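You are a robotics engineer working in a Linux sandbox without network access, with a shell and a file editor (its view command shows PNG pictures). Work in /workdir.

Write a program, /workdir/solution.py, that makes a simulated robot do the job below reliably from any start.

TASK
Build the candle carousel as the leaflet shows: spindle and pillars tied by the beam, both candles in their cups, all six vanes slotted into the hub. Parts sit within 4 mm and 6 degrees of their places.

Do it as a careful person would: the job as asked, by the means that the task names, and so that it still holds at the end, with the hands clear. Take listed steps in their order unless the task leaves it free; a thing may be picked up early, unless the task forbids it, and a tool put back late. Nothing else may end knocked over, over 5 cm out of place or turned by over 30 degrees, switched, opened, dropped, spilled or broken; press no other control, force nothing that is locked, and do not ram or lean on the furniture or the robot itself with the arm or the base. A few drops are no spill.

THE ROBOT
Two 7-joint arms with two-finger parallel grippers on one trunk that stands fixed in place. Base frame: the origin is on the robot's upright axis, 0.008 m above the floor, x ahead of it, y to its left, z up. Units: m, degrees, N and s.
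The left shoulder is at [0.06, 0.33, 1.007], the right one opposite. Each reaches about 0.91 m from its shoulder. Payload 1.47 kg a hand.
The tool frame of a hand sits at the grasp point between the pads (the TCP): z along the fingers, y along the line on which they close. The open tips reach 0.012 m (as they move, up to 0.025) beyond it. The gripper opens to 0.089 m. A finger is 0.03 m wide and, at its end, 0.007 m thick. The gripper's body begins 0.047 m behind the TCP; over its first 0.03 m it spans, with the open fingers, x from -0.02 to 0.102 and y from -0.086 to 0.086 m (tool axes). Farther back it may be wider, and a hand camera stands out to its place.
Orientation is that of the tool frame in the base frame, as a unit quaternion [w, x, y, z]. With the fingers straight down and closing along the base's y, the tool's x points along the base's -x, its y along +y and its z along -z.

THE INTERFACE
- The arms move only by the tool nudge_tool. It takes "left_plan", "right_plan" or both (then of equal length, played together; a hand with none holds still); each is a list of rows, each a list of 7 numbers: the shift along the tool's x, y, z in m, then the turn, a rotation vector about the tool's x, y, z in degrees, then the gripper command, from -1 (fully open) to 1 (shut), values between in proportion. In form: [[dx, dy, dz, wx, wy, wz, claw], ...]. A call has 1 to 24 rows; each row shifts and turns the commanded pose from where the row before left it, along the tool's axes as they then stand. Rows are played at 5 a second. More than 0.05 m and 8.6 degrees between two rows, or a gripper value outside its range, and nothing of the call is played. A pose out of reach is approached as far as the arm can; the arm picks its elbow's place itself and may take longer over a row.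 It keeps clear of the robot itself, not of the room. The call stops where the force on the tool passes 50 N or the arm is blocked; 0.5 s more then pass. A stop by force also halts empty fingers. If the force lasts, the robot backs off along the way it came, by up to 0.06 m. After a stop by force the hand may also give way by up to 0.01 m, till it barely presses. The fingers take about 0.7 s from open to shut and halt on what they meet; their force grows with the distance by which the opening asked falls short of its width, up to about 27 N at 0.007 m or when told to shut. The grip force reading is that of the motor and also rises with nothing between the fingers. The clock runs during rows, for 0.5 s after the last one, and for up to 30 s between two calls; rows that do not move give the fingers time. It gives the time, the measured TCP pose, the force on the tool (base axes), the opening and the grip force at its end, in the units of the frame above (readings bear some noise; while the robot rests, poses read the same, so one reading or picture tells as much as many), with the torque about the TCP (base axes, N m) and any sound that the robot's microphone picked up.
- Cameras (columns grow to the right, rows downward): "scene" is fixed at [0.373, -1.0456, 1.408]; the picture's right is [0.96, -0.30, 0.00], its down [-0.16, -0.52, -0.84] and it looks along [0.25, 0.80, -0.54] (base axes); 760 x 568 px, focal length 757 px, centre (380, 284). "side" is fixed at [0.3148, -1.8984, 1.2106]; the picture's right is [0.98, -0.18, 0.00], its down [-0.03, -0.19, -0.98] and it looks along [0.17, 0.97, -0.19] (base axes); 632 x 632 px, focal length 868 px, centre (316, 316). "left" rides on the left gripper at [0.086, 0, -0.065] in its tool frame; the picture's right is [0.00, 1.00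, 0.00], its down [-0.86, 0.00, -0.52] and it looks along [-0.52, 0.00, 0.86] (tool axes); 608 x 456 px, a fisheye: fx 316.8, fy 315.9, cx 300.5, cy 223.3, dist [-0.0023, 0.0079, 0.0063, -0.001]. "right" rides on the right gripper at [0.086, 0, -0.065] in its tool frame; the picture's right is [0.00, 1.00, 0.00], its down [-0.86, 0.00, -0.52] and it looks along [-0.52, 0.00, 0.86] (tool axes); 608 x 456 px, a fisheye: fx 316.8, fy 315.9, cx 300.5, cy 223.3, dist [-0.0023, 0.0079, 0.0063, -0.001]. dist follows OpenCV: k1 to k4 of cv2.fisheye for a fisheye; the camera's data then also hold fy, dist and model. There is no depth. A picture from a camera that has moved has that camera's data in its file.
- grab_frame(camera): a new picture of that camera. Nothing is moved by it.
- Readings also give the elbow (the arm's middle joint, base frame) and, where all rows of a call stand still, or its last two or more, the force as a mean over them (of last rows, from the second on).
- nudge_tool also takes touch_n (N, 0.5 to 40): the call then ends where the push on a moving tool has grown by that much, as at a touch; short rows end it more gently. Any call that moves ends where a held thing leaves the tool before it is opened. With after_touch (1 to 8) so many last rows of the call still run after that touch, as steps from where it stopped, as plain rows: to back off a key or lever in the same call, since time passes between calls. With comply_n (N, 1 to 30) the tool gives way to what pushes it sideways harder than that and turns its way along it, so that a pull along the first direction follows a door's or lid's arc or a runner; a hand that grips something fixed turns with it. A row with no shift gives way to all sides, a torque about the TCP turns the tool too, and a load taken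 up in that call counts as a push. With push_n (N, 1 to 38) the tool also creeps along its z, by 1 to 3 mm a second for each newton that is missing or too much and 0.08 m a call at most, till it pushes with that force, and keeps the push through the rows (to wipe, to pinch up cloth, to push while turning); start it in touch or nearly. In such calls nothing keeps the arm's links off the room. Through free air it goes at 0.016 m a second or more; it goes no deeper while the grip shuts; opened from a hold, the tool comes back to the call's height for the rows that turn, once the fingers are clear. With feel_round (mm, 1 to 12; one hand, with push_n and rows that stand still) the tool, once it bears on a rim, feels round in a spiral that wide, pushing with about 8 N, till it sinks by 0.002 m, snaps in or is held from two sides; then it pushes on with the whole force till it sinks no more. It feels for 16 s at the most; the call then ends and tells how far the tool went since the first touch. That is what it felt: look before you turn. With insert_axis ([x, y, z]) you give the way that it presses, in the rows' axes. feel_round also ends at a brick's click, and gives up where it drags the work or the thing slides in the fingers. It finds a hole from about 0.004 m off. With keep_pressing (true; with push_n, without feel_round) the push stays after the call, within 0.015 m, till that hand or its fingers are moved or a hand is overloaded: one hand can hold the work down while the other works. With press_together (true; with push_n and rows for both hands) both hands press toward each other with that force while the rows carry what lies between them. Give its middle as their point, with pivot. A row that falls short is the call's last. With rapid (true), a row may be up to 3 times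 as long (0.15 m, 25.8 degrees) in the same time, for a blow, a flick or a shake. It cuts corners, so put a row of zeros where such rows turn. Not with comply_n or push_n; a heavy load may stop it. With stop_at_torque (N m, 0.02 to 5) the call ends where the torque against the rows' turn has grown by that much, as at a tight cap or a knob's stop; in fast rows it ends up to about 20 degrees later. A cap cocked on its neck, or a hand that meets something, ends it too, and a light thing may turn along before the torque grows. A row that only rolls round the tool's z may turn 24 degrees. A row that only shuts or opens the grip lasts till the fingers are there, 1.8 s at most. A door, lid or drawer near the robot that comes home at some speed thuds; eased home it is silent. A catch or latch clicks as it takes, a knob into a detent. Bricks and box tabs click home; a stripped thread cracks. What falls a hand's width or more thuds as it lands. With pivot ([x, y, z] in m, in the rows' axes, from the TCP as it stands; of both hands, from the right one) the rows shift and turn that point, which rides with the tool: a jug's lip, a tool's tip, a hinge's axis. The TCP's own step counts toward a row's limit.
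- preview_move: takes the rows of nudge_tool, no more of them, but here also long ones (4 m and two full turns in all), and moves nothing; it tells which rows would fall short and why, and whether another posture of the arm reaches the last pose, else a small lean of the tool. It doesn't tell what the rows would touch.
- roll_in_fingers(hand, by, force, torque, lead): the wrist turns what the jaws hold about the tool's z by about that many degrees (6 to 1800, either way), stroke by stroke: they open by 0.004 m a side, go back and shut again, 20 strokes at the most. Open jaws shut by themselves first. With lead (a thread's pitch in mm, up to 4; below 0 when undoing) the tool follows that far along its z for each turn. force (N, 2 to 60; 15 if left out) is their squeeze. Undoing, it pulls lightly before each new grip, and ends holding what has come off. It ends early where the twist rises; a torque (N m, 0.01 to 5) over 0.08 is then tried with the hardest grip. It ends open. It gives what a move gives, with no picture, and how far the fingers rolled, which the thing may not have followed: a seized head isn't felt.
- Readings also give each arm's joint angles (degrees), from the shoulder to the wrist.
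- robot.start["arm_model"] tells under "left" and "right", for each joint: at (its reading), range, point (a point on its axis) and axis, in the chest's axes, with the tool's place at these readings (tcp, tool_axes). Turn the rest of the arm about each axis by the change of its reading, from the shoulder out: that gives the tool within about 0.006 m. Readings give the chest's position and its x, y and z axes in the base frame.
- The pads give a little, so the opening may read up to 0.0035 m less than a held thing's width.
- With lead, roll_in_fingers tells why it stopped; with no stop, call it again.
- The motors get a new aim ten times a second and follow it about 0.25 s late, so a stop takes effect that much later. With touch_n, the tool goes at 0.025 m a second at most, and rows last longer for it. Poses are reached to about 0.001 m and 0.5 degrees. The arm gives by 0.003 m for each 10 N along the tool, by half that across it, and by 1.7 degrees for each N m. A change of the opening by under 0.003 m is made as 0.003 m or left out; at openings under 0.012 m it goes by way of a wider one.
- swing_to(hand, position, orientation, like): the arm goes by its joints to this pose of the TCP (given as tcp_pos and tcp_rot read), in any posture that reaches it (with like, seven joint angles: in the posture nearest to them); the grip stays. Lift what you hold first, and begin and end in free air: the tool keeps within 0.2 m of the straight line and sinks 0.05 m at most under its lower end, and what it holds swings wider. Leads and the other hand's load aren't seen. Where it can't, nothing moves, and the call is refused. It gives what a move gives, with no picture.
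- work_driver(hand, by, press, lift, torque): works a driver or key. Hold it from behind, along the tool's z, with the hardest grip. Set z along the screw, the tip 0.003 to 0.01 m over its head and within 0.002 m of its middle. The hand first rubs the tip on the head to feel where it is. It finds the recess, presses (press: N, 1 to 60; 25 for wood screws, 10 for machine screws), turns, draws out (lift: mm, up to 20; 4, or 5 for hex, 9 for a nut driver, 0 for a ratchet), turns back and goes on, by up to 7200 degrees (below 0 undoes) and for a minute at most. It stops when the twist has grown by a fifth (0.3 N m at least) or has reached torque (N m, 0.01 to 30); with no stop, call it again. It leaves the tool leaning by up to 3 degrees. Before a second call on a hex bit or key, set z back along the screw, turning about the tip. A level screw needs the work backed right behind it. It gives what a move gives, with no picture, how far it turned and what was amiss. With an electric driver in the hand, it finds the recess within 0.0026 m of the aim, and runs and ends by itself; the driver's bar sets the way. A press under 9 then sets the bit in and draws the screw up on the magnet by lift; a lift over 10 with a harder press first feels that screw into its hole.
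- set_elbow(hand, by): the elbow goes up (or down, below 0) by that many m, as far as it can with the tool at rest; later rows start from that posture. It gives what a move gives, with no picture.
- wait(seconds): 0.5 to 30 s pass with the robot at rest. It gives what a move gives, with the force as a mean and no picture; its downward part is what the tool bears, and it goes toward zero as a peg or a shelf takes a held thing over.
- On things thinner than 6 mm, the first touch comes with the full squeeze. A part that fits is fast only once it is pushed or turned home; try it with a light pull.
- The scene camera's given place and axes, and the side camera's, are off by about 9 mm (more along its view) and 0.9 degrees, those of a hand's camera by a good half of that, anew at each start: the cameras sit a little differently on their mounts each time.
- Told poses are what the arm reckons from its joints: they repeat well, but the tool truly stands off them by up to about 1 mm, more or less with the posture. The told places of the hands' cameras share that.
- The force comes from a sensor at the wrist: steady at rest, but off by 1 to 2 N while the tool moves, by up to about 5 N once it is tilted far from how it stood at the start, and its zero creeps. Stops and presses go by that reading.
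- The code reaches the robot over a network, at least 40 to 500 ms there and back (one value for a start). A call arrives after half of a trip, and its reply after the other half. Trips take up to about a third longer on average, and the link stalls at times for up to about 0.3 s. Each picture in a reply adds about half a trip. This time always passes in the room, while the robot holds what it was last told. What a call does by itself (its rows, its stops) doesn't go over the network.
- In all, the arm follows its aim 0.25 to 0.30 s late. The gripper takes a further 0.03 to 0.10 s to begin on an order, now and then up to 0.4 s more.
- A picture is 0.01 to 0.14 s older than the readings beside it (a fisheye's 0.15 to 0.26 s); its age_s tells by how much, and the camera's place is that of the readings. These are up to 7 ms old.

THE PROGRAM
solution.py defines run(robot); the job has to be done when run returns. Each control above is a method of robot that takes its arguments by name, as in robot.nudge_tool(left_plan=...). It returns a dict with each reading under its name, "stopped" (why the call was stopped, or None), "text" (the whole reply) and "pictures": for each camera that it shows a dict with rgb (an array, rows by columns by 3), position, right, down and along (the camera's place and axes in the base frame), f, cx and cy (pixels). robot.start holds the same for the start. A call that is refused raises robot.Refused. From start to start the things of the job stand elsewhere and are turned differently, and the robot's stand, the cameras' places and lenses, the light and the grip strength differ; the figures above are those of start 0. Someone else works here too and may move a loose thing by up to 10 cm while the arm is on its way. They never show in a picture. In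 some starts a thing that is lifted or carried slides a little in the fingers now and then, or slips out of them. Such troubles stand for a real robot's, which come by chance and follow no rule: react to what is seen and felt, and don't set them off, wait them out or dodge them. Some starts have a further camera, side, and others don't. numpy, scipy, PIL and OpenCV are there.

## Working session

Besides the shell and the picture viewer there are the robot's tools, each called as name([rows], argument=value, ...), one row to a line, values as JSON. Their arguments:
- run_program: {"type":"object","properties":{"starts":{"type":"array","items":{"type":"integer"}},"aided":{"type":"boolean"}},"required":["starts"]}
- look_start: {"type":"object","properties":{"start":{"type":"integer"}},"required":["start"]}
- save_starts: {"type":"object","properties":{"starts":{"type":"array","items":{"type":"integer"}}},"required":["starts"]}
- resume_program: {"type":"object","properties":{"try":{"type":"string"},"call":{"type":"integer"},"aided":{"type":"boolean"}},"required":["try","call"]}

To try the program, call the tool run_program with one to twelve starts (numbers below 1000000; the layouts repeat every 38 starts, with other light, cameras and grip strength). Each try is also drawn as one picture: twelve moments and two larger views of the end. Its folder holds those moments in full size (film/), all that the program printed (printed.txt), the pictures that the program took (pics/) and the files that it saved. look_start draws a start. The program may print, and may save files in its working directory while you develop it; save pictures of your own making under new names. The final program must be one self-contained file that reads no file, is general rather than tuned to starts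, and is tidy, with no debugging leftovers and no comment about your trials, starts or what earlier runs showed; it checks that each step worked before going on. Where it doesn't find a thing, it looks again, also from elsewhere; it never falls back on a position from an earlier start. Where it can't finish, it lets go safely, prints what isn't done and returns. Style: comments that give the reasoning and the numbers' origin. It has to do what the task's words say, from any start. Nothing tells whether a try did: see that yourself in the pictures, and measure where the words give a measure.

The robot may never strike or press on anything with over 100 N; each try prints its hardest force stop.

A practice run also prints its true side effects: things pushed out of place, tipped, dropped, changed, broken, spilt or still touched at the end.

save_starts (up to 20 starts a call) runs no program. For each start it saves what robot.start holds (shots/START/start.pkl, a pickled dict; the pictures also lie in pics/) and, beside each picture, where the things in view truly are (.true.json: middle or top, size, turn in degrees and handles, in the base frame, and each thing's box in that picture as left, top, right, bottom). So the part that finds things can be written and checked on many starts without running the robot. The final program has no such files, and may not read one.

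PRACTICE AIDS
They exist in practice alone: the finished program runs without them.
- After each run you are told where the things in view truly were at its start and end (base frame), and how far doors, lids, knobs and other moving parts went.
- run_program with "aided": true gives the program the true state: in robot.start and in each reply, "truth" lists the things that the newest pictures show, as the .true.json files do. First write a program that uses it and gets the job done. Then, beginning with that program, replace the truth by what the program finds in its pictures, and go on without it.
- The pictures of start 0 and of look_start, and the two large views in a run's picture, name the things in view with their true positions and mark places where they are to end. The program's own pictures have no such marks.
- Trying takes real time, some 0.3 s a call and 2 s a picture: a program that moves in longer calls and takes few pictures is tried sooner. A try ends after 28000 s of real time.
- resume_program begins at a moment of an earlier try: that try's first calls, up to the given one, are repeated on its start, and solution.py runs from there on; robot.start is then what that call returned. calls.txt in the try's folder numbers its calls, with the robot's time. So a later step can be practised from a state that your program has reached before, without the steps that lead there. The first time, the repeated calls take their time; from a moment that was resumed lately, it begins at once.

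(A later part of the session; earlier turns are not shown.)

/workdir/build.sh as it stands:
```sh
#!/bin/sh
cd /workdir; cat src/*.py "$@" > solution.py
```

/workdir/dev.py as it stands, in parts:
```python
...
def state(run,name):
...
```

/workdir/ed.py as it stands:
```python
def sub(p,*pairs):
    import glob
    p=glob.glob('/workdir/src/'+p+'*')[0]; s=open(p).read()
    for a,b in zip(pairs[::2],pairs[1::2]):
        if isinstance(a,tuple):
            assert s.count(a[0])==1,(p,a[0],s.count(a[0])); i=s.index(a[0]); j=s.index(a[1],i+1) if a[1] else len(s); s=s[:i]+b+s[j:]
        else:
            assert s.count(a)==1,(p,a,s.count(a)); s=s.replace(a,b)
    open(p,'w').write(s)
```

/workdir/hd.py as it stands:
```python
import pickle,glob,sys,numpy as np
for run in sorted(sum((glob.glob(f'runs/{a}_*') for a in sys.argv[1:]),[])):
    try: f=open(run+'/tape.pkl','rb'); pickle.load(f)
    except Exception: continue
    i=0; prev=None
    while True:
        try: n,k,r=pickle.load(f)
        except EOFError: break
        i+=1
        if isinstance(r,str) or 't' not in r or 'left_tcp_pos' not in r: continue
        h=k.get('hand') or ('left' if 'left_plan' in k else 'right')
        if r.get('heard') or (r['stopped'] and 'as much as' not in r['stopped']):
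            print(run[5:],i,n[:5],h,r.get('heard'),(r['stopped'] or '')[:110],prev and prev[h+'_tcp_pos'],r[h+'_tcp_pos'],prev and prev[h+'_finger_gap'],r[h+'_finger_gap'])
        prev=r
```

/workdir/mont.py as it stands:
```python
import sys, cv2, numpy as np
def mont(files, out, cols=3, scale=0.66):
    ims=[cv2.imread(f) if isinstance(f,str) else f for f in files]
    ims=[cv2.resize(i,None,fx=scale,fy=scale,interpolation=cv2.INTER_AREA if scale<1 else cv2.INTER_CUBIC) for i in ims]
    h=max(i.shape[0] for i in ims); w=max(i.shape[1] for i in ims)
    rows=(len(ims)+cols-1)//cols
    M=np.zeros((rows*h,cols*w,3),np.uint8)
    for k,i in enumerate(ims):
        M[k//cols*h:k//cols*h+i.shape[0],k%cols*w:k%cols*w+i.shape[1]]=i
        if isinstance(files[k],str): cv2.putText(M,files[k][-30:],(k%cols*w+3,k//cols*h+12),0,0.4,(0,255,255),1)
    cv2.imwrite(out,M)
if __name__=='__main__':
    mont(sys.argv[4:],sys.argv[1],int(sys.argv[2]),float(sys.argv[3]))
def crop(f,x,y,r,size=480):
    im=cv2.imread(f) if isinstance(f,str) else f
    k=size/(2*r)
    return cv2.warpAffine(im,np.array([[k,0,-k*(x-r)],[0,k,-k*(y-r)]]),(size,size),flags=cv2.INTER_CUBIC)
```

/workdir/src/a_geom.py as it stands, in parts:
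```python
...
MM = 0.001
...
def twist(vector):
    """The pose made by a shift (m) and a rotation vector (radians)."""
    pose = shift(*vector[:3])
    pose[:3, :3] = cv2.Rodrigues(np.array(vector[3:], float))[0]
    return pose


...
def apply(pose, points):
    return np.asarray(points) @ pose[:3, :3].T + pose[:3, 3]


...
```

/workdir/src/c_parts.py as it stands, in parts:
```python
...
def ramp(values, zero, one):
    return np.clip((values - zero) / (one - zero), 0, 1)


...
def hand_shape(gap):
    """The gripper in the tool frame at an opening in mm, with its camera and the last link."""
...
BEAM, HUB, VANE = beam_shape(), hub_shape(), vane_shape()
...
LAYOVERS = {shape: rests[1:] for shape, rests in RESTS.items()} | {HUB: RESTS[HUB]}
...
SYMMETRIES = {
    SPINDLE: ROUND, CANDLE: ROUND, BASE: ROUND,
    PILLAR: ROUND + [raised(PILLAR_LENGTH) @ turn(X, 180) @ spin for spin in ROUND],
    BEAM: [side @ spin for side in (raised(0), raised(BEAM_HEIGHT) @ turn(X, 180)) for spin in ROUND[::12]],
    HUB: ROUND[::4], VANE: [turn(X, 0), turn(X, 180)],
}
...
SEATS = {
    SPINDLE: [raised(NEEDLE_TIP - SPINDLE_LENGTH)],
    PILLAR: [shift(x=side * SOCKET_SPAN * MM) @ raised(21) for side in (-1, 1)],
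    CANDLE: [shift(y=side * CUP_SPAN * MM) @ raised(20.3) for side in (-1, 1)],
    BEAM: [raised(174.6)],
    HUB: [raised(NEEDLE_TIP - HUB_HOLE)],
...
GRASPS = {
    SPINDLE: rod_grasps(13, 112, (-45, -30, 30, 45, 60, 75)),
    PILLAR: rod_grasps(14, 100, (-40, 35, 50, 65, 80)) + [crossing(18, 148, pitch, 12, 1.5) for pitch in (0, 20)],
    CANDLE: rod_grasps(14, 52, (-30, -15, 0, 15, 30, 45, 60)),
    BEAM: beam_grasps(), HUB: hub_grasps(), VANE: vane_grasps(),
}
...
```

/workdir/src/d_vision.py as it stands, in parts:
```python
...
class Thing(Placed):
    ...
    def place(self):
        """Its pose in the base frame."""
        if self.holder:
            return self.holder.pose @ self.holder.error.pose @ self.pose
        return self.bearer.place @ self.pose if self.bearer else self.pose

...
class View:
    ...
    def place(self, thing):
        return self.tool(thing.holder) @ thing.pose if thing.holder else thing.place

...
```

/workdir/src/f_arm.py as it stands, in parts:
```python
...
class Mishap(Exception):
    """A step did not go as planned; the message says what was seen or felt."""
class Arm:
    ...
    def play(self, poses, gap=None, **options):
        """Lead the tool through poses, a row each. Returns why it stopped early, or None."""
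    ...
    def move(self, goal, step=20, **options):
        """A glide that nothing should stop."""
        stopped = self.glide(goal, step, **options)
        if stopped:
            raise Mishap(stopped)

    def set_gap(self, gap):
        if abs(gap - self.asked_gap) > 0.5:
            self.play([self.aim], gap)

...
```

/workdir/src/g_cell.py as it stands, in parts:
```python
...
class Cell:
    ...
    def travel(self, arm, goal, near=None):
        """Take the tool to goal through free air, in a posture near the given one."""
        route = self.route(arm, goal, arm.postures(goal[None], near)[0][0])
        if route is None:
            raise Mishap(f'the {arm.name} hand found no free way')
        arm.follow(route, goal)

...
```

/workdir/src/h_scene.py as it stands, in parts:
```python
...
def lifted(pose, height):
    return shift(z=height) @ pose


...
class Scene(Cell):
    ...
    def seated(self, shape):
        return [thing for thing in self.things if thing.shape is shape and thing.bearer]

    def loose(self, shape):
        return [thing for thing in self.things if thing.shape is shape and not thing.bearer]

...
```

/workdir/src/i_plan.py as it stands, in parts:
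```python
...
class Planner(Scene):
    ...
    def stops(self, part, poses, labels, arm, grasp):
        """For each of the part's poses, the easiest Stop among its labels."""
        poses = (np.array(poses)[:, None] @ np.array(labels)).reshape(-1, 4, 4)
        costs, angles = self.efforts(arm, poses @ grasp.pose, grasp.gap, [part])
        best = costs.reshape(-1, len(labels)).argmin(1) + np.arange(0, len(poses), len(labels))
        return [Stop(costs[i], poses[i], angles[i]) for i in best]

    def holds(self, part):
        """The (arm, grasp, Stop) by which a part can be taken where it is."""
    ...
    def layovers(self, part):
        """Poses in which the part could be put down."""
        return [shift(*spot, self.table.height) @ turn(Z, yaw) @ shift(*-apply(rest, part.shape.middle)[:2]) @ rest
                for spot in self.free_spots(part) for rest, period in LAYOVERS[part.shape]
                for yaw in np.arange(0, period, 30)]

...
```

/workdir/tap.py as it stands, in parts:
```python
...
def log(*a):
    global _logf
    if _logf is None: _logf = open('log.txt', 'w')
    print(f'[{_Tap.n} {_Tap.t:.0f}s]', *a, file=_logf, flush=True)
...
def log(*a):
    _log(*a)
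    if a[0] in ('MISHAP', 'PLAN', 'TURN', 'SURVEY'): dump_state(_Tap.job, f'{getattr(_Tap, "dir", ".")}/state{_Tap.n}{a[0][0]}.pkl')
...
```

```bash
cd /workdir && python3 hd.py 021 022 023 024 | cut -c1-260; cat > t31.py <<'E'
from dev import *
J=state('024_start27','261M'); p=J.loose(BEAM)[0]
print(p.pose)
L=J.layovers(p)
for a,g,s in J.holds(p):
    print(a.name,g.width,g.pitch,round(s.cost,2),np.array([x.cost for x in J.stops(p,L,SYMMETRIES[BEAM],a,g)]))
for g in GRASPS[BEAM][-3:]:
  for lab in SYMMETRIES[BEAM]:
    T=LAYOVERS[BEAM][1][0]@lab@g.pose; b=hand_shape(g.gap).balls; h=apply(T,b[:,:3])[:,2]-b[:,3]-5e-3*ramp(b[:,2],-.01,-.07)
    print(g.pitch,T[:3,2],h.min()*1e3,b[h.argmin()]*1e3)
for g in GRASPS[BEAM][:7]:
  for lab in SYMMETRIES[BEAM][:1]:
    T=LAYOVERS[BEAM][1][0]@lab@g.pose; b=hand_shape(g.gap).balls; h=apply(T,b[:,:3])[:,2]-b[:,3]-5e-3*ramp(b[:,2],-.01,-.07)
    print(g.pitch,T[:3,2],h.min()*1e3,b[h.argmin()]*1e3)
E
python3 t31.py
```

```text
021_start5 37 nudge left thud, thud, thud, thud  [0.39, 0.39, 1.1469] [0.3901, 0.3899, 1.147] 0.0048 0.0887
021_start5 38 swing left thud  [0.3901, 0.3899, 1.147] [0.4, 0.5003, 1.0973] 0.0887 0.0887
022_start11 537 swing right thud  [0.5982, -0.2265, 0.9223] [0.3895, -0.3905, 1.1468] 0.0139 0.0139
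022_start11 609 nudge right thud, thud  [0.3904, -0.3894, 1.1468] [0.3904, -0.3895, 1.1467] 0.0136 0.0284
022_start11 610 swing right thud, thud, thud  [0.3904, -0.3895, 1.1467] [0.5459, -0.1566, 1.0778] 0.0284 0.0284
023_start22 257 swing right thud stopped (right hand): the held thing left the tool; the commanded pose is now the measured one [0.4276, 0.1784, 0.996] [0.5048, 0.1079, 1.0066] 0.0239 0.0
023_start23 232 swing right None stopped (right hand): the held thing left the tool; the commanded pose is now the measured one [0.4261, 0.2992, 0.8155] [0.5221, 0.2111, 0.8857] 0.024 0.0
024_start27 229 nudge right None stopped in row 9 (right hand): the held thing left the tool; the commanded pose is now the measured one [0.5799, 0.1683, 0.7621] [0.5806, 0.1679, 0.8056] 0.024 0.0
024_start30 282 nudge right None stopped in row 7 (right hand): the held thing left the tool; the commanded pose is now the measured one [0.5383, -0.2916, 0.7761] [0.5381, -0.2916, 0.8111] 0.0519 0.0
024_start37 436 swing left None stopped (left hand): the held thing left the tool; the commanded pose is now the measured one [0.4016, -0.1812, 0.9453] [0.5266, -0.0423, 0.9988] 0.052 0.0
[[-0.38  0.    0.93  0.58]
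 [ 0.93 -0.    0.38  0.17]
 [ 0.    1.    0.    0.74]
 [ 0.    0.    0.    1.  ]]
left 13 0 0.03 [ inf  inf  inf  inf  inf  inf 0.56 0.67 0.3  0.68 0.56 0.41 0.97  inf  inf  inf 0.86 0.41  inf  inf  inf  inf  inf  inf 0.46 0.68 0.44 0.33 0.79 0.51 0.39 0.36  inf  inf 0.99 0.36]
left 13 -30 0.05 [ inf  inf  inf  inf  inf  inf 0.38 0.3  0.85 0.3  0.38 0.7  0.46 0.66  inf 0.62 0.46 0.71  inf  inf  inf  inf  inf  inf 0.66 0.3  0.37 0.54 0.28 0.49 0.62 0.42 0.38  inf 0.38 0.53]
right 13 -30 0.11 [ inf  inf  inf  inf  inf  inf 0.42 0.61 0.51 0.28 0.72 0.49 0.34 0.76  inf  inf  inf  inf  inf  inf  inf  inf  inf  inf  inf  inf 0.76 1.28 0.5  0.75 1.67 0.8  1.6   inf  inf  inf]
right 13 30 0.11 [ inf  inf  inf  inf  inf  inf 0.42 0.61 0.51 0.28 0.65 0.37 0.34 0.82  inf  inf  inf  inf  inf  inf  inf  inf  inf  inf  inf  inf 0.63 1.28 1.42  inf 4.89 0.68 1.33  inf  inf  inf]
left 13 30 0.22 [ inf  inf  inf  inf  inf  inf 0.38 0.3  0.71 0.3  0.38 0.7  0.46 0.72  inf 0.63 0.46 0.71  inf  inf  inf  inf  inf  inf 0.66 0.3  0.37 0.49 0.28 0.49 0.62 0.42 0.38  inf 0.38 0.53]
-30 [-0.5  -0.58 -0.64] 3.484624847068398 [ 11.2  -15.    19.44   4.25]
-30 [0.5  0.58 0.64] -223.64334018982478 [   0.    0. -250.   50.]
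-30 [-0.5   0.58  0.64] -223.64334018982478 [   0.    0. -250.   50.]
-30 [ 0.5  -0.58 -0.64] 3.484624847068398 [11.2  15.   19.44  4.25]
0 [ 0.   -0.67 -0.74] 2.480856043145724 [ 11.2  -15.    19.44   4.25]
0 [0.   0.67 0.74] -245.3044017516613 [   0.    0. -250.   50.]
0 [0.   0.67 0.74] -245.30440175166123 [   0.    0. -250.   50.]
0 [ 0.   -0.67 -0.74] 2.480856043145724 [-6.72 15.   19.44  4.25]
30 [ 0.5  -0.58 -0.64] 3.484624847068401 [-11.2  -15.    19.44   4.25]
30 [-0.5   0.58  0.64] -223.64334018982484 [   0.    0. -250.   50.]
30 [0.5  0.58 0.64] -223.64334018982478 [   0.    0. -250.   50.]
30 [-0.5  -0.58 -0.64] 3.484624847068398 [-11.2   15.    19.44   4.25]
-35 [-0.57  0.61 -0.55] -6.46917720071096 [11.2  22.5  18.58  4.25]
-20 [-0.34  0.7  -0.63] -6.659922274612237 [11.2  22.5  18.58  4.25]
0 [ 0.    0.74 -0.67] -7.3304370240993935 [-11.2   22.5   18.58   4.25]
20 [ 0.34  0.7  -0.63] -6.659922274612237 [-11.2   22.5   18.58   4.25]
35 [ 0.57  0.61 -0.55] -6.46917720071096 [-11.2   22.5   18.58   4.25]
50 [ 0.77  0.48 -0.43] -6.562155515489043 [-11.2   22.5   18.58   4.25]
62 [ 0.88  0.35 -0.31] -10.253665823193586 [ -2.    43.1  -34.82  12.5 ]
```

```bash
cd /workdir && python3 - <<'E'
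from ed import sub
sub('j_','''        if not carry:
            raise Mishap(f'no hand can bring the {shape.name} to its place')
''','''        # If no chain of carries is in sight, the part may lie better once it is put down anew.
        carry = carry or next(filter(None, map(self.indirect, parts)), None)
        if not carry:
            raise Mishap(f'no hand can take the {shape.name} where it lies')
''','PATIENCE = 5 ','PATIENCE = 8 ')
E
cat > fum.py <<'E'

_plan = None
def fumble(job, arm):
    global _plan, _rng
    if _plan is None:
        _rng = np.random.default_rng(int(np.abs(job.robot.start['pictures']['left']['rgb'].astype(int)).sum()) % 100000)
        _plan = {s: int(_rng.integers(0, len(SEATS[s]))) for s, p in zip(SEATS, (.35, .45, .45, .5, .7, .7)) if _rng.random() < p}
        log('FUMBLES', {s.name: k for s, k in _plan.items()})
    s = arm.load.shape
    if s in _plan and len(job.seated(s)) == _plan[s]:
        del _plan[s]
        arm.move(lifted(arm.aim, 45 * MM), 5)
        f = max(0, _rng.uniform(-0.2, 0.8))
        pose = arm.aim.copy()
        goal = apply(job.base.pose, [0, 0, 0.26 if s in (BEAM, HUB, VANE) else 0.2])
        pose[:3, 3] += f * (goal - pose[:3, 3]) + 0.1 * f * (1 - f) * Z
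        pose = pose @ twist(np.r_[0, 0, 0, _rng.normal(size=3) * [0.1, 0.25, 0.1]])
        try: job.travel(arm, pose, arm.angles)
        except Mishap as m:
            log('no way to fumble', m)
            if not arm.load: raise
        log('FUMBLE', s.name, round(f, 2), arm.load.place[:3, 3])
        load, arm.load = arm.load, None
        arm.play([arm.aim], arm.grasp.width + 6)
        arm.play([arm.aim] * 3)
        arm.load = load
        arm.set_gap(0)
E
./build.sh tap.py fum.py
```

```text
(no output)
```

run_program(starts=[27,37,76,77,78,79,80,82,83,84,85,86], aided=true)

```text
start 27: the program ran to its end; ended at 1647 s after 906 calls; force stops 0; side effects: none; picture: runs/025_start27/film.png
truly, at the start (base frame, m): carousel base middle [0.641, -0.176, 0.751], turned -101.0 degrees; carousel spindle middle [0.924, 0.109, 0.832], turned -130.0 degrees; carousel pillar middle [0.718, 0.184, 0.825], turned -5.0 degrees; carousel candle middle [0.71, 0.095, 0.773], turned -5.0 degrees; carousel pillar middle [0.714, 0.139, 0.825], turned -5.0 degrees; carousel candle middle [0.705, 0.05, 0.773], turned -5.0 degrees; carousel beam middle [0.581, 0.169, 0.739], turned 116.0 degrees; carousel hub middle [0.444, -0.325, 0.743], turned -122.0 degrees; carousel vane middle [0.533, -0.367, 0.739], turned -84.0 degrees; carousel vane middle [0.672, -0.36, 0.75], turned 159.0 degrees; carousel vane middle [0.655, -0.403, 0.75], turned 159.0 degrees; carousel vane middle [0.639, -0.447, 0.75], turned 159.0 degrees; carousel vane middle [0.623, -0.49, 0.75], turned 159.0 degrees; carousel vane middle [0.607, -0.533, 0.75], turned 159.0 degrees
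truly, at the end (base frame, m): carousel base middle [0.641, -0.176, 0.751], turned -101.0 degrees; carousel spindle middle [0.641, -0.176, 0.852], turned -121.0 degrees; carousel pillar middle [0.654, -0.109, 0.836], turned 43.0 degrees; carousel candle middle [0.571, -0.163, 0.788], turned -30.0 degrees; carousel pillar middle [0.627, -0.243, 0.836], turned 21.0 degrees; carousel candle middle [0.71, -0.19, 0.788], turned 58.0 degrees; carousel beam middle [0.641, -0.176, 0.913], turned 79.0 degrees; carousel hub middle [0.641, -0.176, 0.947], turned -41.0 degrees; carousel vane middle [0.629, -0.238, 0.95], turned -101.0 degrees; carousel vane middle [0.7, -0.156, 0.95], turned 19.0 degrees; carousel vane middle [0.653, -0.114, 0.95], turned 79.0 degrees; carousel vane middle [0.593, -0.135, 0.95], turned 139.0 degrees; carousel vane middle [0.688, -0.218, 0.95], turned -41.0 degrees; carousel vane middle [0.581, -0.197, 0.95], turned -161.0 degrees
The carousel is built.

start 37: the program ran to its end; ended at 1877 s after 1015 calls; force stops 0; side effects: none; picture: runs/025_start37/film.png
truly, at the start (base frame, m): carousel base middle [0.551, 0.011, 0.752], turned -84.0 degrees; carousel spindle middle [0.811, 0.304, 0.833], turned -139.0 degrees; carousel pillar middle [0.602, 0.289, 0.826], turned -1.0 degrees; carousel candle middle [0.6, 0.199, 0.774], turned -1.0 degrees; carousel pillar middle [0.601, 0.244, 0.826], turned -1.0 degrees; carousel candle middle [0.599, 0.154, 0.774], turned -1.0 degrees; carousel beam middle [0.496, 0.221, 0.74], turned -83.0 degrees; carousel hub middle [0.402, -0.182, 0.744], turned -71.0 degrees; carousel vane middle [0.709, -0.156, 0.74], turned 92.0 degrees; carousel vane middle [0.507, -0.155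, 0.74], turned 167.0 degrees; carousel vane middle [0.583, -0.275, 0.752], turned -179.0 degrees; carousel vane middle [0.584, -0.321, 0.752], turned -179.0 degrees; carousel vane middle [0.585, -0.367, 0.752], turned -179.0 degrees; carousel vane middle [0.453, -0.397, 0.74], turned 137.0 degrees; vane rail middle [0.641, -0.297, 0.746], turned -179.0 degrees; carousel parts block middle [0.601, 0.274, 0.745], turned -91.0 degrees
truly, at the end (base frame, m): carousel base middle [0.55, 0.013, 0.752], turned -84.0 degrees; carousel spindle middle [0.549, 0.012, 0.853], turned -163.0 degrees; carousel pillar middle [0.543, 0.081, 0.838], turned 44.0 degrees; carousel candle middle [0.62, 0.02, 0.789], turned -25.0 degrees; carousel pillar middle [0.557, -0.055, 0.838], turned 71.0 degrees; carousel candle middle [0.479, 0.006, 0.789], turned -10.0 degrees; carousel beam middle [0.55, 0.013, 0.914], turned 96.0 degrees; carousel hub middle [0.549, 0.011, 0.948], turned -25.0 degrees; carousel vane middle [0.606, -0.015, 0.952], turned -25.0 degrees; carousel vane middle [0.498, -0.025, 0.951], turned -145.0 degrees; carousel vane middle [0.601, 0.048, 0.952], turned 35.0 degrees; carousel vane middle [0.492, 0.037, 0.952], turned 155.0 degrees; carousel vane middle [0.555, -0.051, 0.951], turned -85.0 degrees; carousel vane middle [0.543, 0.074, 0.952], turned 95.0 degrees
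The carousel is built.

start 76: the program ran to its end; ended at 1663 s after 893 calls; force stops 0; side effects: none; picture: runs/025_start76/film.png
truly, at the start (base frame, m): carousel base middle [0.583, -0.128, 0.75], turned 5.0 degrees; carousel spindle middle [0.857, 0.291, 0.831], turned 112.0 degrees; carousel pillar middle [0.688, 0.247, 0.824], turned -2.0 degrees; carousel candle middle [0.685, 0.157, 0.772], turned -2.0 degrees; carousel pillar middle [0.686, 0.202, 0.824], turned -2.0 degrees; carousel candle middle [0.684, 0.112, 0.772], turned -2.0 degrees; carousel beam middle [0.551, 0.228, 0.738], turned 13.0 degrees; carousel hub middle [0.487, -0.302, 0.742], turned 137.0 degrees; carousel vane middle [0.653, -0.303, 0.749], turned 175.0 degrees; carousel vane middle [0.649, -0.349, 0.749], turned 175.0 degrees; carousel vane middle [0.645, -0.395, 0.749], turned 175.0 degrees; carousel vane middle [0.641, -0.441, 0.749], turned 175.0 degrees; carousel vane middle [0.637, -0.486, 0.749], turned 175.0 degrees; carousel vane middle [0.548, -0.473, 0.738], turned 98.0 degrees; vane rail middle [0.7, -0.423, 0.744], turned 175.0 degrees; candle carousel leaflet middle [0.881, -0.412, 0.864], turned -83.0 degrees
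truly, at the end (base frame, m): carousel base middle [0.583, -0.128, 0.75], turned 5.0 degrees; carousel spindle middle [0.583, -0.127, 0.851], turned 102.0 degrees; carousel pillar middle [0.515, -0.133, 0.835], turned 6.0 degrees; carousel candle middle [0.589, -0.199, 0.787], turned 34.0 degrees; carousel pillar middle [0.651, -0.122, 0.835], turned 63.0 degrees; carousel candle middle [0.577, -0.057, 0.787], turned -10.0 degrees; carousel beam middle [0.583, -0.127, 0.912], turned 5.0 degrees; carousel hub middle [0.584, -0.126, 0.946], turned 123.0 degrees; carousel vane middle [0.555, -0.182, 0.95], turned -117.0 degrees; carousel vane middle [0.55, -0.073, 0.949], turned 123.0 degrees; carousel vane middle [0.647, -0.123, 0.949], turned 3.0 degrees; carousel vane middle [0.618, -0.179, 0.95], turned -57.0 degrees; carousel vane middle [0.612, -0.07, 0.949], turned 63.0 degrees; carousel vane middle [0.521, -0.129, 0.949], turned -177.0 degrees
The carousel is built.

start 77: the program ran to its end; ended at 1495 s after 880 calls; force stops 0; side effects: none; picture: runs/025_start77/film.png
truly, at the start (base frame, m): carousel base middle [0.661, -0.007, 0.761], turned -97.0 degrees; carousel spindle middle [0.564, 0.476, 0.842], turned 120.0 degrees; carousel pillar middle [0.762, 0.313, 0.835], turned -26.0 degrees; carousel candle middle [0.722, 0.232, 0.783], turned -26.0 degrees; carousel pillar middle [0.742, 0.273, 0.835], turned -26.0 degrees; carousel candle middle [0.702, 0.192, 0.783], turned -26.0 degrees; carousel beam middle [0.555, 0.215, 0.749], turned -111.0 degrees; carousel hub middle [0.485, -0.136, 0.753], turned -126.0 degrees; carousel vane middle [0.608, -0.181, 0.76], turned 173.0 degrees; carousel vane middle [0.603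, -0.227, 0.76], turned 173.0 degrees; carousel vane middle [0.597, -0.272, 0.76], turned 173.0 degrees; carousel vane middle [0.592, -0.318, 0.76], turned 173.0 degrees; carousel vane middle [0.586, -0.364, 0.76], turned 173.0 degrees; carousel vane middle [0.431, -0.448, 0.749], turned 32.0 degrees; vane rail middle [0.651, -0.302, 0.755], turned 173.0 degrees
truly, at the end (base frame, m): carousel base middle [0.661, -0.007, 0.761], turned -97.0 degrees; carousel spindle middle [0.662, -0.008, 0.862], turned 65.0 degrees; carousel pillar middle [0.653, -0.075, 0.846], turned -1.0 degrees; carousel candle middle [0.591, 0.001, 0.798], turned -33.0 degrees; carousel pillar middle [0.669, 0.06, 0.846], turned -129.0 degrees; carousel candle middle [0.732, -0.015, 0.798], turned 42.0 degrees; carousel beam middle [0.662, -0.007, 0.923], turned -97.0 degrees; carousel hub middle [0.663, -0.009, 0.957], turned -157.0 degrees; carousel vane middle [0.721, 0.015, 0.96], turned 23.0 degrees; carousel vane middle [0.713, -0.047, 0.96], turned -37.0 degrees; carousel vane middle [0.613, 0.029, 0.961], turned 143.0 degrees; carousel vane middle [0.605, -0.033, 0.961], turned -157.0 degrees; carousel vane middle [0.671, 0.054, 0.961], turned 83.0 degrees; carousel vane middle [0.655, -0.071, 0.96], turned -97.0 degrees
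The carousel is built.

start 78: the program ran to its end; ended at 1480 s after 734 calls; force stops 0; side effects: none; picture: runs/025_start78/film.png
truly, at the start (base frame, m): carousel base middle [0.631, 0.048, 0.751], turned -2.0 degrees; carousel spindle middle [0.587, 0.525, 0.832], turned -73.0 degrees; carousel pillar middle [0.702, 0.339, 0.825], turned 9.0 degrees; carousel candle middle [0.716, 0.25, 0.773], turned 9.0 degrees; carousel pillar middle [0.709, 0.294, 0.825], turned 9.0 degrees; carousel candle middle [0.723, 0.205, 0.773], turned 9.0 degrees; carousel beam middle [0.562, 0.27, 0.739], turned -21.0 degrees; carousel hub middle [0.509, -0.127, 0.743], turned 28.0 degrees; carousel vane middle [0.679, -0.131, 0.75], turned 179.0 degrees; carousel vane middle [0.678, -0.177, 0.75], turned 179.0 degrees; carousel vane middle [0.678, -0.223, 0.75], turned 179.0 degrees; carousel vane middle [0.817, -0.287, 0.739], turned -82.0 degrees; carousel vane middle [0.677, -0.315, 0.75], turned 179.0 degrees; carousel vane middle [0.555, -0.418, 0.739], turned -49.0 degrees; carousel parts block middle [0.705, 0.324, 0.744], turned -81.0 degrees; vane rail middle [0.734, -0.246, 0.745], turned 179.0 degrees
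truly, at the end (base frame, m): carousel base middle [0.631, 0.048, 0.751], turned -2.0 degrees; carousel spindle middle [0.631, 0.048, 0.852], turned -162.0 degrees; carousel pillar middle [0.699, 0.046, 0.836], turned 9.0 degrees; carousel candle middle [0.629, -0.023, 0.788], turned 53.0 degrees; carousel pillar middle [0.563, 0.05, 0.836], turned -22.0 degrees; carousel candle middle [0.633, 0.119, 0.788], turned 126.0 degrees; carousel beam middle [0.631, 0.048, 0.913], turned -2.0 degrees; carousel hub middle [0.631, 0.049, 0.947], turned -61.0 degrees; carousel vane middle [0.601, 0.104, 0.95], turned 119.0 degrees; carousel vane middle [0.661, -0.007, 0.951], turned -61.0 degrees; carousel vane middle [0.568, 0.05, 0.95], turned 179.0 degrees; carousel vane middle [0.694, 0.048, 0.95], turned -1.0 degrees; carousel vane middle [0.664, 0.102, 0.95], turned 59.0 degrees; carousel vane middle [0.598, -0.005, 0.951], turned -121.0 degrees
The carousel is built.

start 79: the program ran to its end; ended at 1979 s after 887 calls; force stops 0; side effects: none; picture: runs/025_start79/film.png
truly, at the start (base frame, m): carousel base middle [0.565, 0.042, 0.767], turned -83.0 degrees; carousel spindle middle [0.704, 0.468, 0.848], turned 15.0 degrees; carousel pillar middle [0.555, 0.336, 0.841], turned -5.0 degrees; carousel candle middle [0.546, 0.246, 0.789], turned -5.0 degrees; carousel pillar middle [0.55, 0.291, 0.841], turned -5.0 degrees; carousel candle middle [0.542, 0.201, 0.789], turned -5.0 degrees; carousel beam middle [0.41, 0.287, 0.755], turned 77.0 degrees; carousel hub middle [0.409, -0.138, 0.759], turned 57.0 degrees; carousel vane middle [0.526, -0.16, 0.767], turned 168.0 degrees; carousel vane middle [0.65, -0.234, 0.755],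 turned -101.0 degrees; carousel vane middle [0.507, -0.25, 0.767], turned 168.0 degrees; carousel vane middle [0.498, -0.295, 0.767], turned 168.0 degrees; carousel vane middle [0.489, -0.34, 0.767], turned 168.0 degrees; carousel vane middle [0.479, -0.385, 0.767], turned 168.0 degrees; carousel parts block middle [0.553, 0.321, 0.76], turned -95.0 degrees; vane rail middle [0.558, -0.284, 0.761], turned 168.0 degrees
truly, at the end (base frame, m): carousel base middle [0.565, 0.042, 0.767], turned -83.0 degrees; carousel spindle middle [0.565, 0.042, 0.868], turned -15.0 degrees; carousel pillar middle [0.556, 0.109, 0.852], turned -155.0 degrees; carousel candle middle [0.636, 0.05, 0.804], turned -133.0 degrees; carousel pillar middle [0.574, -0.026, 0.852], turned -29.0 degrees; carousel candle middle [0.495, 0.033, 0.804], turned -29.0 degrees; carousel beam middle [0.565, 0.042, 0.929], turned 98.0 degrees; carousel hub middle [0.565, 0.043, 0.963], turned -83.0 degrees; carousel vane middle [0.507, 0.067, 0.966], turned 157.0 degrees; carousel vane middle [0.558, 0.106, 0.966], turned 97.0 degrees; carousel vane middle [0.615, 0.081, 0.966], turned 37.0 degrees; carousel vane middle [0.573, -0.02, 0.967], turned -83.0 degrees; carousel vane middle [0.515, 0.005, 0.967], turned -143.0 degrees; carousel vane middle [0.623, 0.018, 0.967], turned -23.0 degrees; carousel parts block middle [0.553, 0.321, 0.76], turned -95.0 degrees; vane rail middle [0.56, -0.284, 0.761], turned 169.0 degrees
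The carousel is built.

start 80: the program ran to its end; ended at 1535 s after 792 calls; force stops 0; side effects: none; picture: runs/025_start80/film.png
truly, at the start (base frame, m): carousel base middle [0.442, -0.099, 0.759], turned -111.0 degrees; carousel spindle middle [0.709, 0.332, 0.84], turned 34.0 degrees; carousel pillar middle [0.68, 0.096, 0.833], turned 2.0 degrees; carousel candle middle [0.683, 0.007, 0.781], turned 2.0 degrees; carousel pillar middle [0.681, 0.052, 0.833], turned 2.0 degrees; carousel candle middle [0.684, -0.038, 0.781], turned 2.0 degrees; carousel beam middle [0.459, 0.104, 0.746], turned 21.0 degrees; carousel hub middle [0.346, -0.303, 0.751], turned 101.0 degrees; carousel vane middle [0.507, -0.304, 0.758], turned 176.0 degrees; carousel vane middle [0.505, -0.35, 0.758], turned 177.0 degrees; carousel vane middle [0.502, -0.396, 0.758], turned 176.0 degrees; carousel vane middle [0.499, -0.442, 0.758], turned 176.0 degrees; carousel vane middle [0.328, -0.474, 0.747], turned 156.0 degrees; carousel vane middle [0.425, -0.589, 0.747], turned -114.0 degrees; vane rail middle [0.557, -0.422, 0.753], turned 176.0 degrees
truly, at the end (base frame, m): carousel base middle [0.442, -0.099, 0.759], turned -111.0 degrees; carousel spindle middle [0.443, -0.1, 0.86], turned -15.0 degrees; carousel pillar middle [0.467, -0.036, 0.844], turned -34.0 degrees; carousel candle middle [0.376, -0.074, 0.796], turned -33.0 degrees; carousel pillar middle [0.418, -0.163, 0.844], turned 71.0 degrees; carousel candle middle [0.508, -0.124, 0.796], turned 100.0 degrees; carousel beam middle [0.443, -0.099, 0.92], turned 69.0 degrees; carousel hub middle [0.444, -0.1, 0.955], turned 68.0 degrees; carousel vane middle [0.506, -0.092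, 0.958], turned 8.0 degrees; carousel vane middle [0.381, -0.109, 0.958], turned -172.0 degrees; carousel vane middle [0.42, -0.159, 0.958], turned -112.0 degrees; carousel vane middle [0.405, -0.05, 0.959], turned 128.0 degrees; carousel vane middle [0.467, -0.042, 0.958], turned 68.0 degrees; carousel vane middle [0.482, -0.15, 0.958], turned -52.0 degrees; vane rail middle [0.559, -0.42, 0.753], turned 176.0 degrees
The carousel is built.

start 82: the program ran to its end; ended at 1627 s after 939 calls; force stops 0; side effects: none; picture: runs/025_start82/film.png
truly, at the start (base frame, m): carousel base middle [0.412, 0.004, 0.759], turned 157.0 degrees; carousel spindle middle [0.767, 0.309, 0.84], turned 38.0 degrees; carousel pillar middle [0.714, 0.186, 0.833], turned -10.0 degrees; carousel candle middle [0.699, 0.098, 0.781], turned -10.0 degrees; carousel pillar middle [0.707, 0.142, 0.833], turned -10.0 degrees; carousel candle middle [0.691, 0.053, 0.781], turned -10.0 degrees; carousel beam middle [0.531, 0.26, 0.746], turned 44.0 degrees; carousel hub middle [0.36, -0.305, 0.751], turned -31.0 degrees; carousel vane middle [0.613, -0.227, 0.758], turned 156.0 degrees; carousel vane middle [0.594, -0.269, 0.758], turned 156.0 degrees; carousel vane middle [0.576, -0.311, 0.758], turned 156.0 degrees; carousel vane middle [0.557, -0.353, 0.758], turned 156.0 degrees; carousel vane middle [0.539, -0.395, 0.758], turned 156.0 degrees; carousel vane middle [0.411, -0.545, 0.747], turned 64.0 degrees; vane rail middle [0.619, -0.355, 0.753], turned 156.0 degrees; carousel parts block middle [0.712, 0.172, 0.751], turned -100.0 degrees
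truly, at the end (base frame, m): carousel base middle [0.412, 0.004, 0.759], turned 157.0 degrees; carousel spindle middle [0.412, 0.004, 0.86], turned -118.0 degrees; carousel pillar middle [0.349, 0.03, 0.844], turned -107.0 degrees; carousel candle middle [0.439, 0.069, 0.796], turned 101.0 degrees; carousel pillar middle [0.475, -0.022, 0.844], turned 57.0 degrees; carousel candle middle [0.384, -0.062, 0.796], turned -32.0 degrees; carousel beam middle [0.411, 0.004, 0.92], turned 157.0 degrees; carousel hub middle [0.412, 0.004, 0.955], turned -144.0 degrees; carousel vane middle [0.355, 0.03, 0.958], turned 156.0 degrees; carousel vane middle [0.419, -0.058, 0.958], turned -84.0 degrees; carousel vane middle [0.362, -0.033, 0.958], turned -144.0 degrees; carousel vane middle [0.47, -0.021, 0.958], turned -24.0 degrees; carousel vane middle [0.405, 0.067, 0.957], turned 96.0 degrees; carousel vane middle [0.463, 0.042, 0.957], turned 36.0 degrees
The carousel is built.

start 83: the program ran to its end; ended at 955 s after 398 calls; force stops 0; side effects: none; picture: runs/025_start83/film.png
truly, at the start (base frame, m): carousel base middle [0.561, 0.059, 0.763], turned -95.0 degrees; carousel spindle middle [0.609, 0.498, 0.844], turned -116.0 degrees; carousel pillar middle [0.685, 0.388, 0.837], turned 14.0 degrees; carousel candle middle [0.707, 0.3, 0.785], turned 14.0 degrees; carousel pillar middle [0.696, 0.344, 0.837], turned 14.0 degrees; carousel candle middle [0.718, 0.257, 0.785], turned 14.0 degrees; carousel beam middle [0.522, 0.312, 0.75], turned 131.0 degrees; carousel hub middle [0.348, -0.077, 0.755], turned 60.0 degrees; carousel vane middle [0.494, -0.08, 0.751], turned -4.0 degrees; carousel vane middle [0.55, -0.168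, 0.762], turned 171.0 degrees; carousel vane middle [0.542, -0.213, 0.762], turned 171.0 degrees; carousel vane middle [0.535, -0.259, 0.762], turned 171.0 degrees; carousel vane middle [0.528, -0.304, 0.762], turned 171.0 degrees; carousel vane middle [0.439, -0.439, 0.751], turned -128.0 degrees; vane rail middle [0.595, -0.245, 0.757], turned 171.0 degrees; candle carousel leaflet middle [0.787, -0.299, 0.877], turned -97.0 degrees
truly, at the end (base frame, m): carousel base middle [0.561, 0.059, 0.763], turned -95.0 degrees; carousel spindle middle [0.715, 0.218, 0.77], turned -75.0 degrees; carousel pillar middle [0.685, 0.388, 0.837], turned 14.0 degrees; carousel candle middle [0.707, 0.3, 0.785], turned 14.0 degrees; carousel pillar middle [0.696, 0.344, 0.837], turned 14.0 degrees; carousel candle middle [0.718, 0.257, 0.785], turned 14.0 degrees; carousel beam middle [0.522, 0.312, 0.75], turned 131.0 degrees; carousel hub middle [0.348, -0.077, 0.755], turned 60.0 degrees; carousel vane middle [0.494, -0.08, 0.751], turned -4.0 degrees; carousel vane middle [0.55, -0.168, 0.762], turned 171.0 degrees; carousel vane middle [0.542, -0.213, 0.762], turned 171.0 degrees; carousel vane middle [0.535, -0.259, 0.762], turned 171.0 degrees; carousel vane middle [0.528, -0.304, 0.762], turned 171.0 degrees; carousel vane middle [0.439, -0.439, 0.751], turned -128.0 degrees
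Not done: spindle 1 of 1, pillar 1 of 2, pillar 2 of 2, candle 1 of 2, candle 2 of 2, beam 1 of 1, hub 1 of 1, vane 1 of 6, vane 2 of 6, vane 3 of 6, vane 4 of 6, vane 5 of 6, vane 6 of 6.

start 84: the program ran to its end; ended at 1826 s after 892 calls; force stops 0; side effects: none; picture: runs/025_start84/film.png
truly, at the start (base frame, m): carousel base middle [0.552, 0.048, 0.752], turned -160.0 degrees; carousel spindle middle [0.723, 0.435, 0.82], turned -34.0 degrees; carousel pillar middle [0.629, 0.363, 0.826], turned -7.0 degrees; carousel candle middle [0.618, 0.274, 0.774], turned -7.0 degrees; carousel pillar middle [0.624, 0.318, 0.826], turned -7.0 degrees; carousel candle middle [0.613, 0.229, 0.774], turned -7.0 degrees; carousel beam middle [0.398, 0.307, 0.739], turned -86.0 degrees; carousel hub middle [0.487, -0.225, 0.744], turned -167.0 degrees; carousel vane middle [0.576, -0.122, 0.751], turned -173.0 degrees; carousel vane middle [0.582, -0.167, 0.751], turned -173.0 degrees; carousel vane middle [0.587, -0.213, 0.751], turned -173.0 degrees; carousel vane middle [0.593, -0.259, 0.751], turned -173.0 degrees; carousel vane middle [0.479, -0.321, 0.74], turned -31.0 degrees; carousel vane middle [0.506, -0.456, 0.74], turned -154.0 degrees; carousel parts block middle [0.627, 0.348, 0.744], turned -97.0 degrees; vane rail middle [0.647, -0.229, 0.746], turned -173.0 degrees
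truly, at the end (base frame, m): carousel base middle [0.552, 0.048, 0.752], turned -160.0 degrees; carousel spindle middle [0.552, 0.049, 0.853], turned -35.0 degrees; carousel pillar middle [0.616, 0.071, 0.837], turned -55.0 degrees; carousel candle middle [0.576, -0.018, 0.789], turned 57.0 degrees; carousel pillar middle [0.489, 0.025, 0.837], turned -54.0 degrees; carousel candle middle [0.529, 0.115, 0.789], turned 110.0 degrees; carousel beam middle [0.552, 0.048, 0.913], turned -160.0 degrees; carousel hub middle [0.551, 0.049, 0.948], turned -41.0 degrees; carousel vane middle [0.61, 0.07, 0.951], turned 19.0 degrees; carousel vane middle [0.492, 0.029, 0.951], turned -161.0 degrees; carousel vane middle [0.563, 0.111, 0.95], turned 79.0 degrees; carousel vane middle [0.599, 0.009, 0.952], turned -41.0 degrees; carousel vane middle [0.503, 0.091, 0.95], turned 139.0 degrees; carousel vane middle [0.539, -0.012, 0.951], turned -101.0 degrees
The carousel is built.

start 85: the program ran to its end; ended at 1982 s after 956 calls; force stops 0; side effects: none; picture: runs/025_start85/film.png
truly, at the start (base frame, m): carousel base middle [0.584, 0.079, 0.762], turned -123.0 degrees; carousel spindle middle [0.731, 0.36, 0.843], turned 33.0 degrees; carousel pillar middle [0.569, 0.421, 0.836], turned 0.0 degrees; carousel candle middle [0.57, 0.331, 0.784], turned 0.0 degrees; carousel pillar middle [0.57, 0.376, 0.836], turned 0.0 degrees; carousel candle middle [0.57, 0.286, 0.784], turned 0.0 degrees; carousel beam middle [0.425, 0.447, 0.75], turned 61.0 degrees; carousel hub middle [0.41, -0.188, 0.754], turned 103.0 degrees; carousel vane middle [0.665, -0.094, 0.761], turned 173.0 degrees; carousel vane middle [0.659, -0.14, 0.761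], turned 173.0 degrees; carousel vane middle [0.654, -0.186, 0.761], turned 173.0 degrees; carousel vane middle [0.649, -0.231, 0.761], turned 173.0 degrees; carousel vane middle [0.53, -0.372, 0.75], turned 113.0 degrees; carousel vane middle [0.6, -0.332, 0.75], turned -87.0 degrees; carousel parts block middle [0.57, 0.406, 0.755], turned -90.0 degrees
truly, at the end (base frame, m): carousel base middle [0.584, 0.079, 0.762], turned -123.0 degrees; carousel spindle middle [0.585, 0.079, 0.863], turned 5.0 degrees; carousel pillar middle [0.547, 0.022, 0.847], turned 13.0 degrees; carousel candle middle [0.524, 0.117, 0.799], turned -24.0 degrees; carousel pillar middle [0.621, 0.136, 0.847], turned 148.0 degrees; carousel candle middle [0.644, 0.04, 0.799], turned 87.0 degrees; carousel beam middle [0.584, 0.079, 0.924], turned 57.0 degrees; carousel hub middle [0.586, 0.079, 0.958], turned -124.0 degrees; carousel vane middle [0.614, 0.023, 0.961], turned -64.0 degrees; carousel vane middle [0.523, 0.084, 0.962], turned 176.0 degrees; carousel vane middle [0.551, 0.027, 0.962], turned -124.0 degrees; carousel vane middle [0.649, 0.075, 0.96], turned -4.0 degrees; carousel vane middle [0.559, 0.136, 0.961], turned 116.0 degrees; carousel vane middle [0.621, 0.132, 0.961], turned 56.0 degrees; carousel parts block middle [0.57, 0.406, 0.755], turned -90.0 degrees
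The carousel is built.

start 86: the program ran to its end; ended at 1743 s after 901 calls; force stops 0; side effects: none; picture: runs/025_start86/film.png
truly, at the start (base frame, m): carousel base middle [0.696, 0.015, 0.757], turned 91.0 degrees; carousel spindle middle [0.911, 0.432, 0.838], turned -9.0 degrees; carousel pillar middle [0.748, 0.308, 0.831], turned 0.0 degrees; carousel candle middle [0.748, 0.218, 0.779], turned 0.0 degrees; carousel pillar middle [0.748, 0.263, 0.831], turned 0.0 degrees; carousel candle middle [0.748, 0.173, 0.779], turned 0.0 degrees; carousel beam middle [0.587, 0.3, 0.745], turned 168.0 degrees; carousel hub middle [0.573, -0.205, 0.749], turned -73.0 degrees; carousel vane middle [0.716, -0.182, 0.756], turned -180.0 degrees; carousel vane middle [0.716, -0.228, 0.756], turned -180.0 degrees; carousel vane middle [0.716, -0.274, 0.756], turned -180.0 degrees; carousel vane middle [0.717, -0.32, 0.756], turned -180.0 degrees; carousel vane middle [0.717, -0.366, 0.756], turned -180.0 degrees; carousel vane middle [0.592, -0.419, 0.745], turned 57.0 degrees
truly, at the end (base frame, m): carousel base middle [0.696, 0.015, 0.757], turned 91.0 degrees; carousel spindle middle [0.697, 0.014, 0.858], turned 25.0 degrees; carousel pillar middle [0.695, 0.083, 0.842], turned 74.0 degrees; carousel candle middle [0.625, 0.013, 0.794], turned -14.0 degrees; carousel pillar middle [0.698, -0.053, 0.842], turned -59.0 degrees; carousel candle middle [0.767, 0.016, 0.794], turned -89.0 degrees; carousel beam middle [0.697, 0.015, 0.919], turned 91.0 degrees; carousel hub middle [0.697, 0.014, 0.953], turned 152.0 degrees; carousel vane middle [0.753, -0.015, 0.956], turned -28.0 degrees; carousel vane middle [0.7, -0.049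, 0.956], turned -88.0 degrees; carousel vane middle [0.641, 0.043, 0.956], turned 152.0 degrees; carousel vane middle [0.694, 0.077, 0.956], turned 92.0 degrees; carousel vane middle [0.75, 0.048, 0.956], turned 32.0 degrees; carousel vane middle [0.644, -0.02, 0.956], turned -148.0 degrees
The carousel is built.
```

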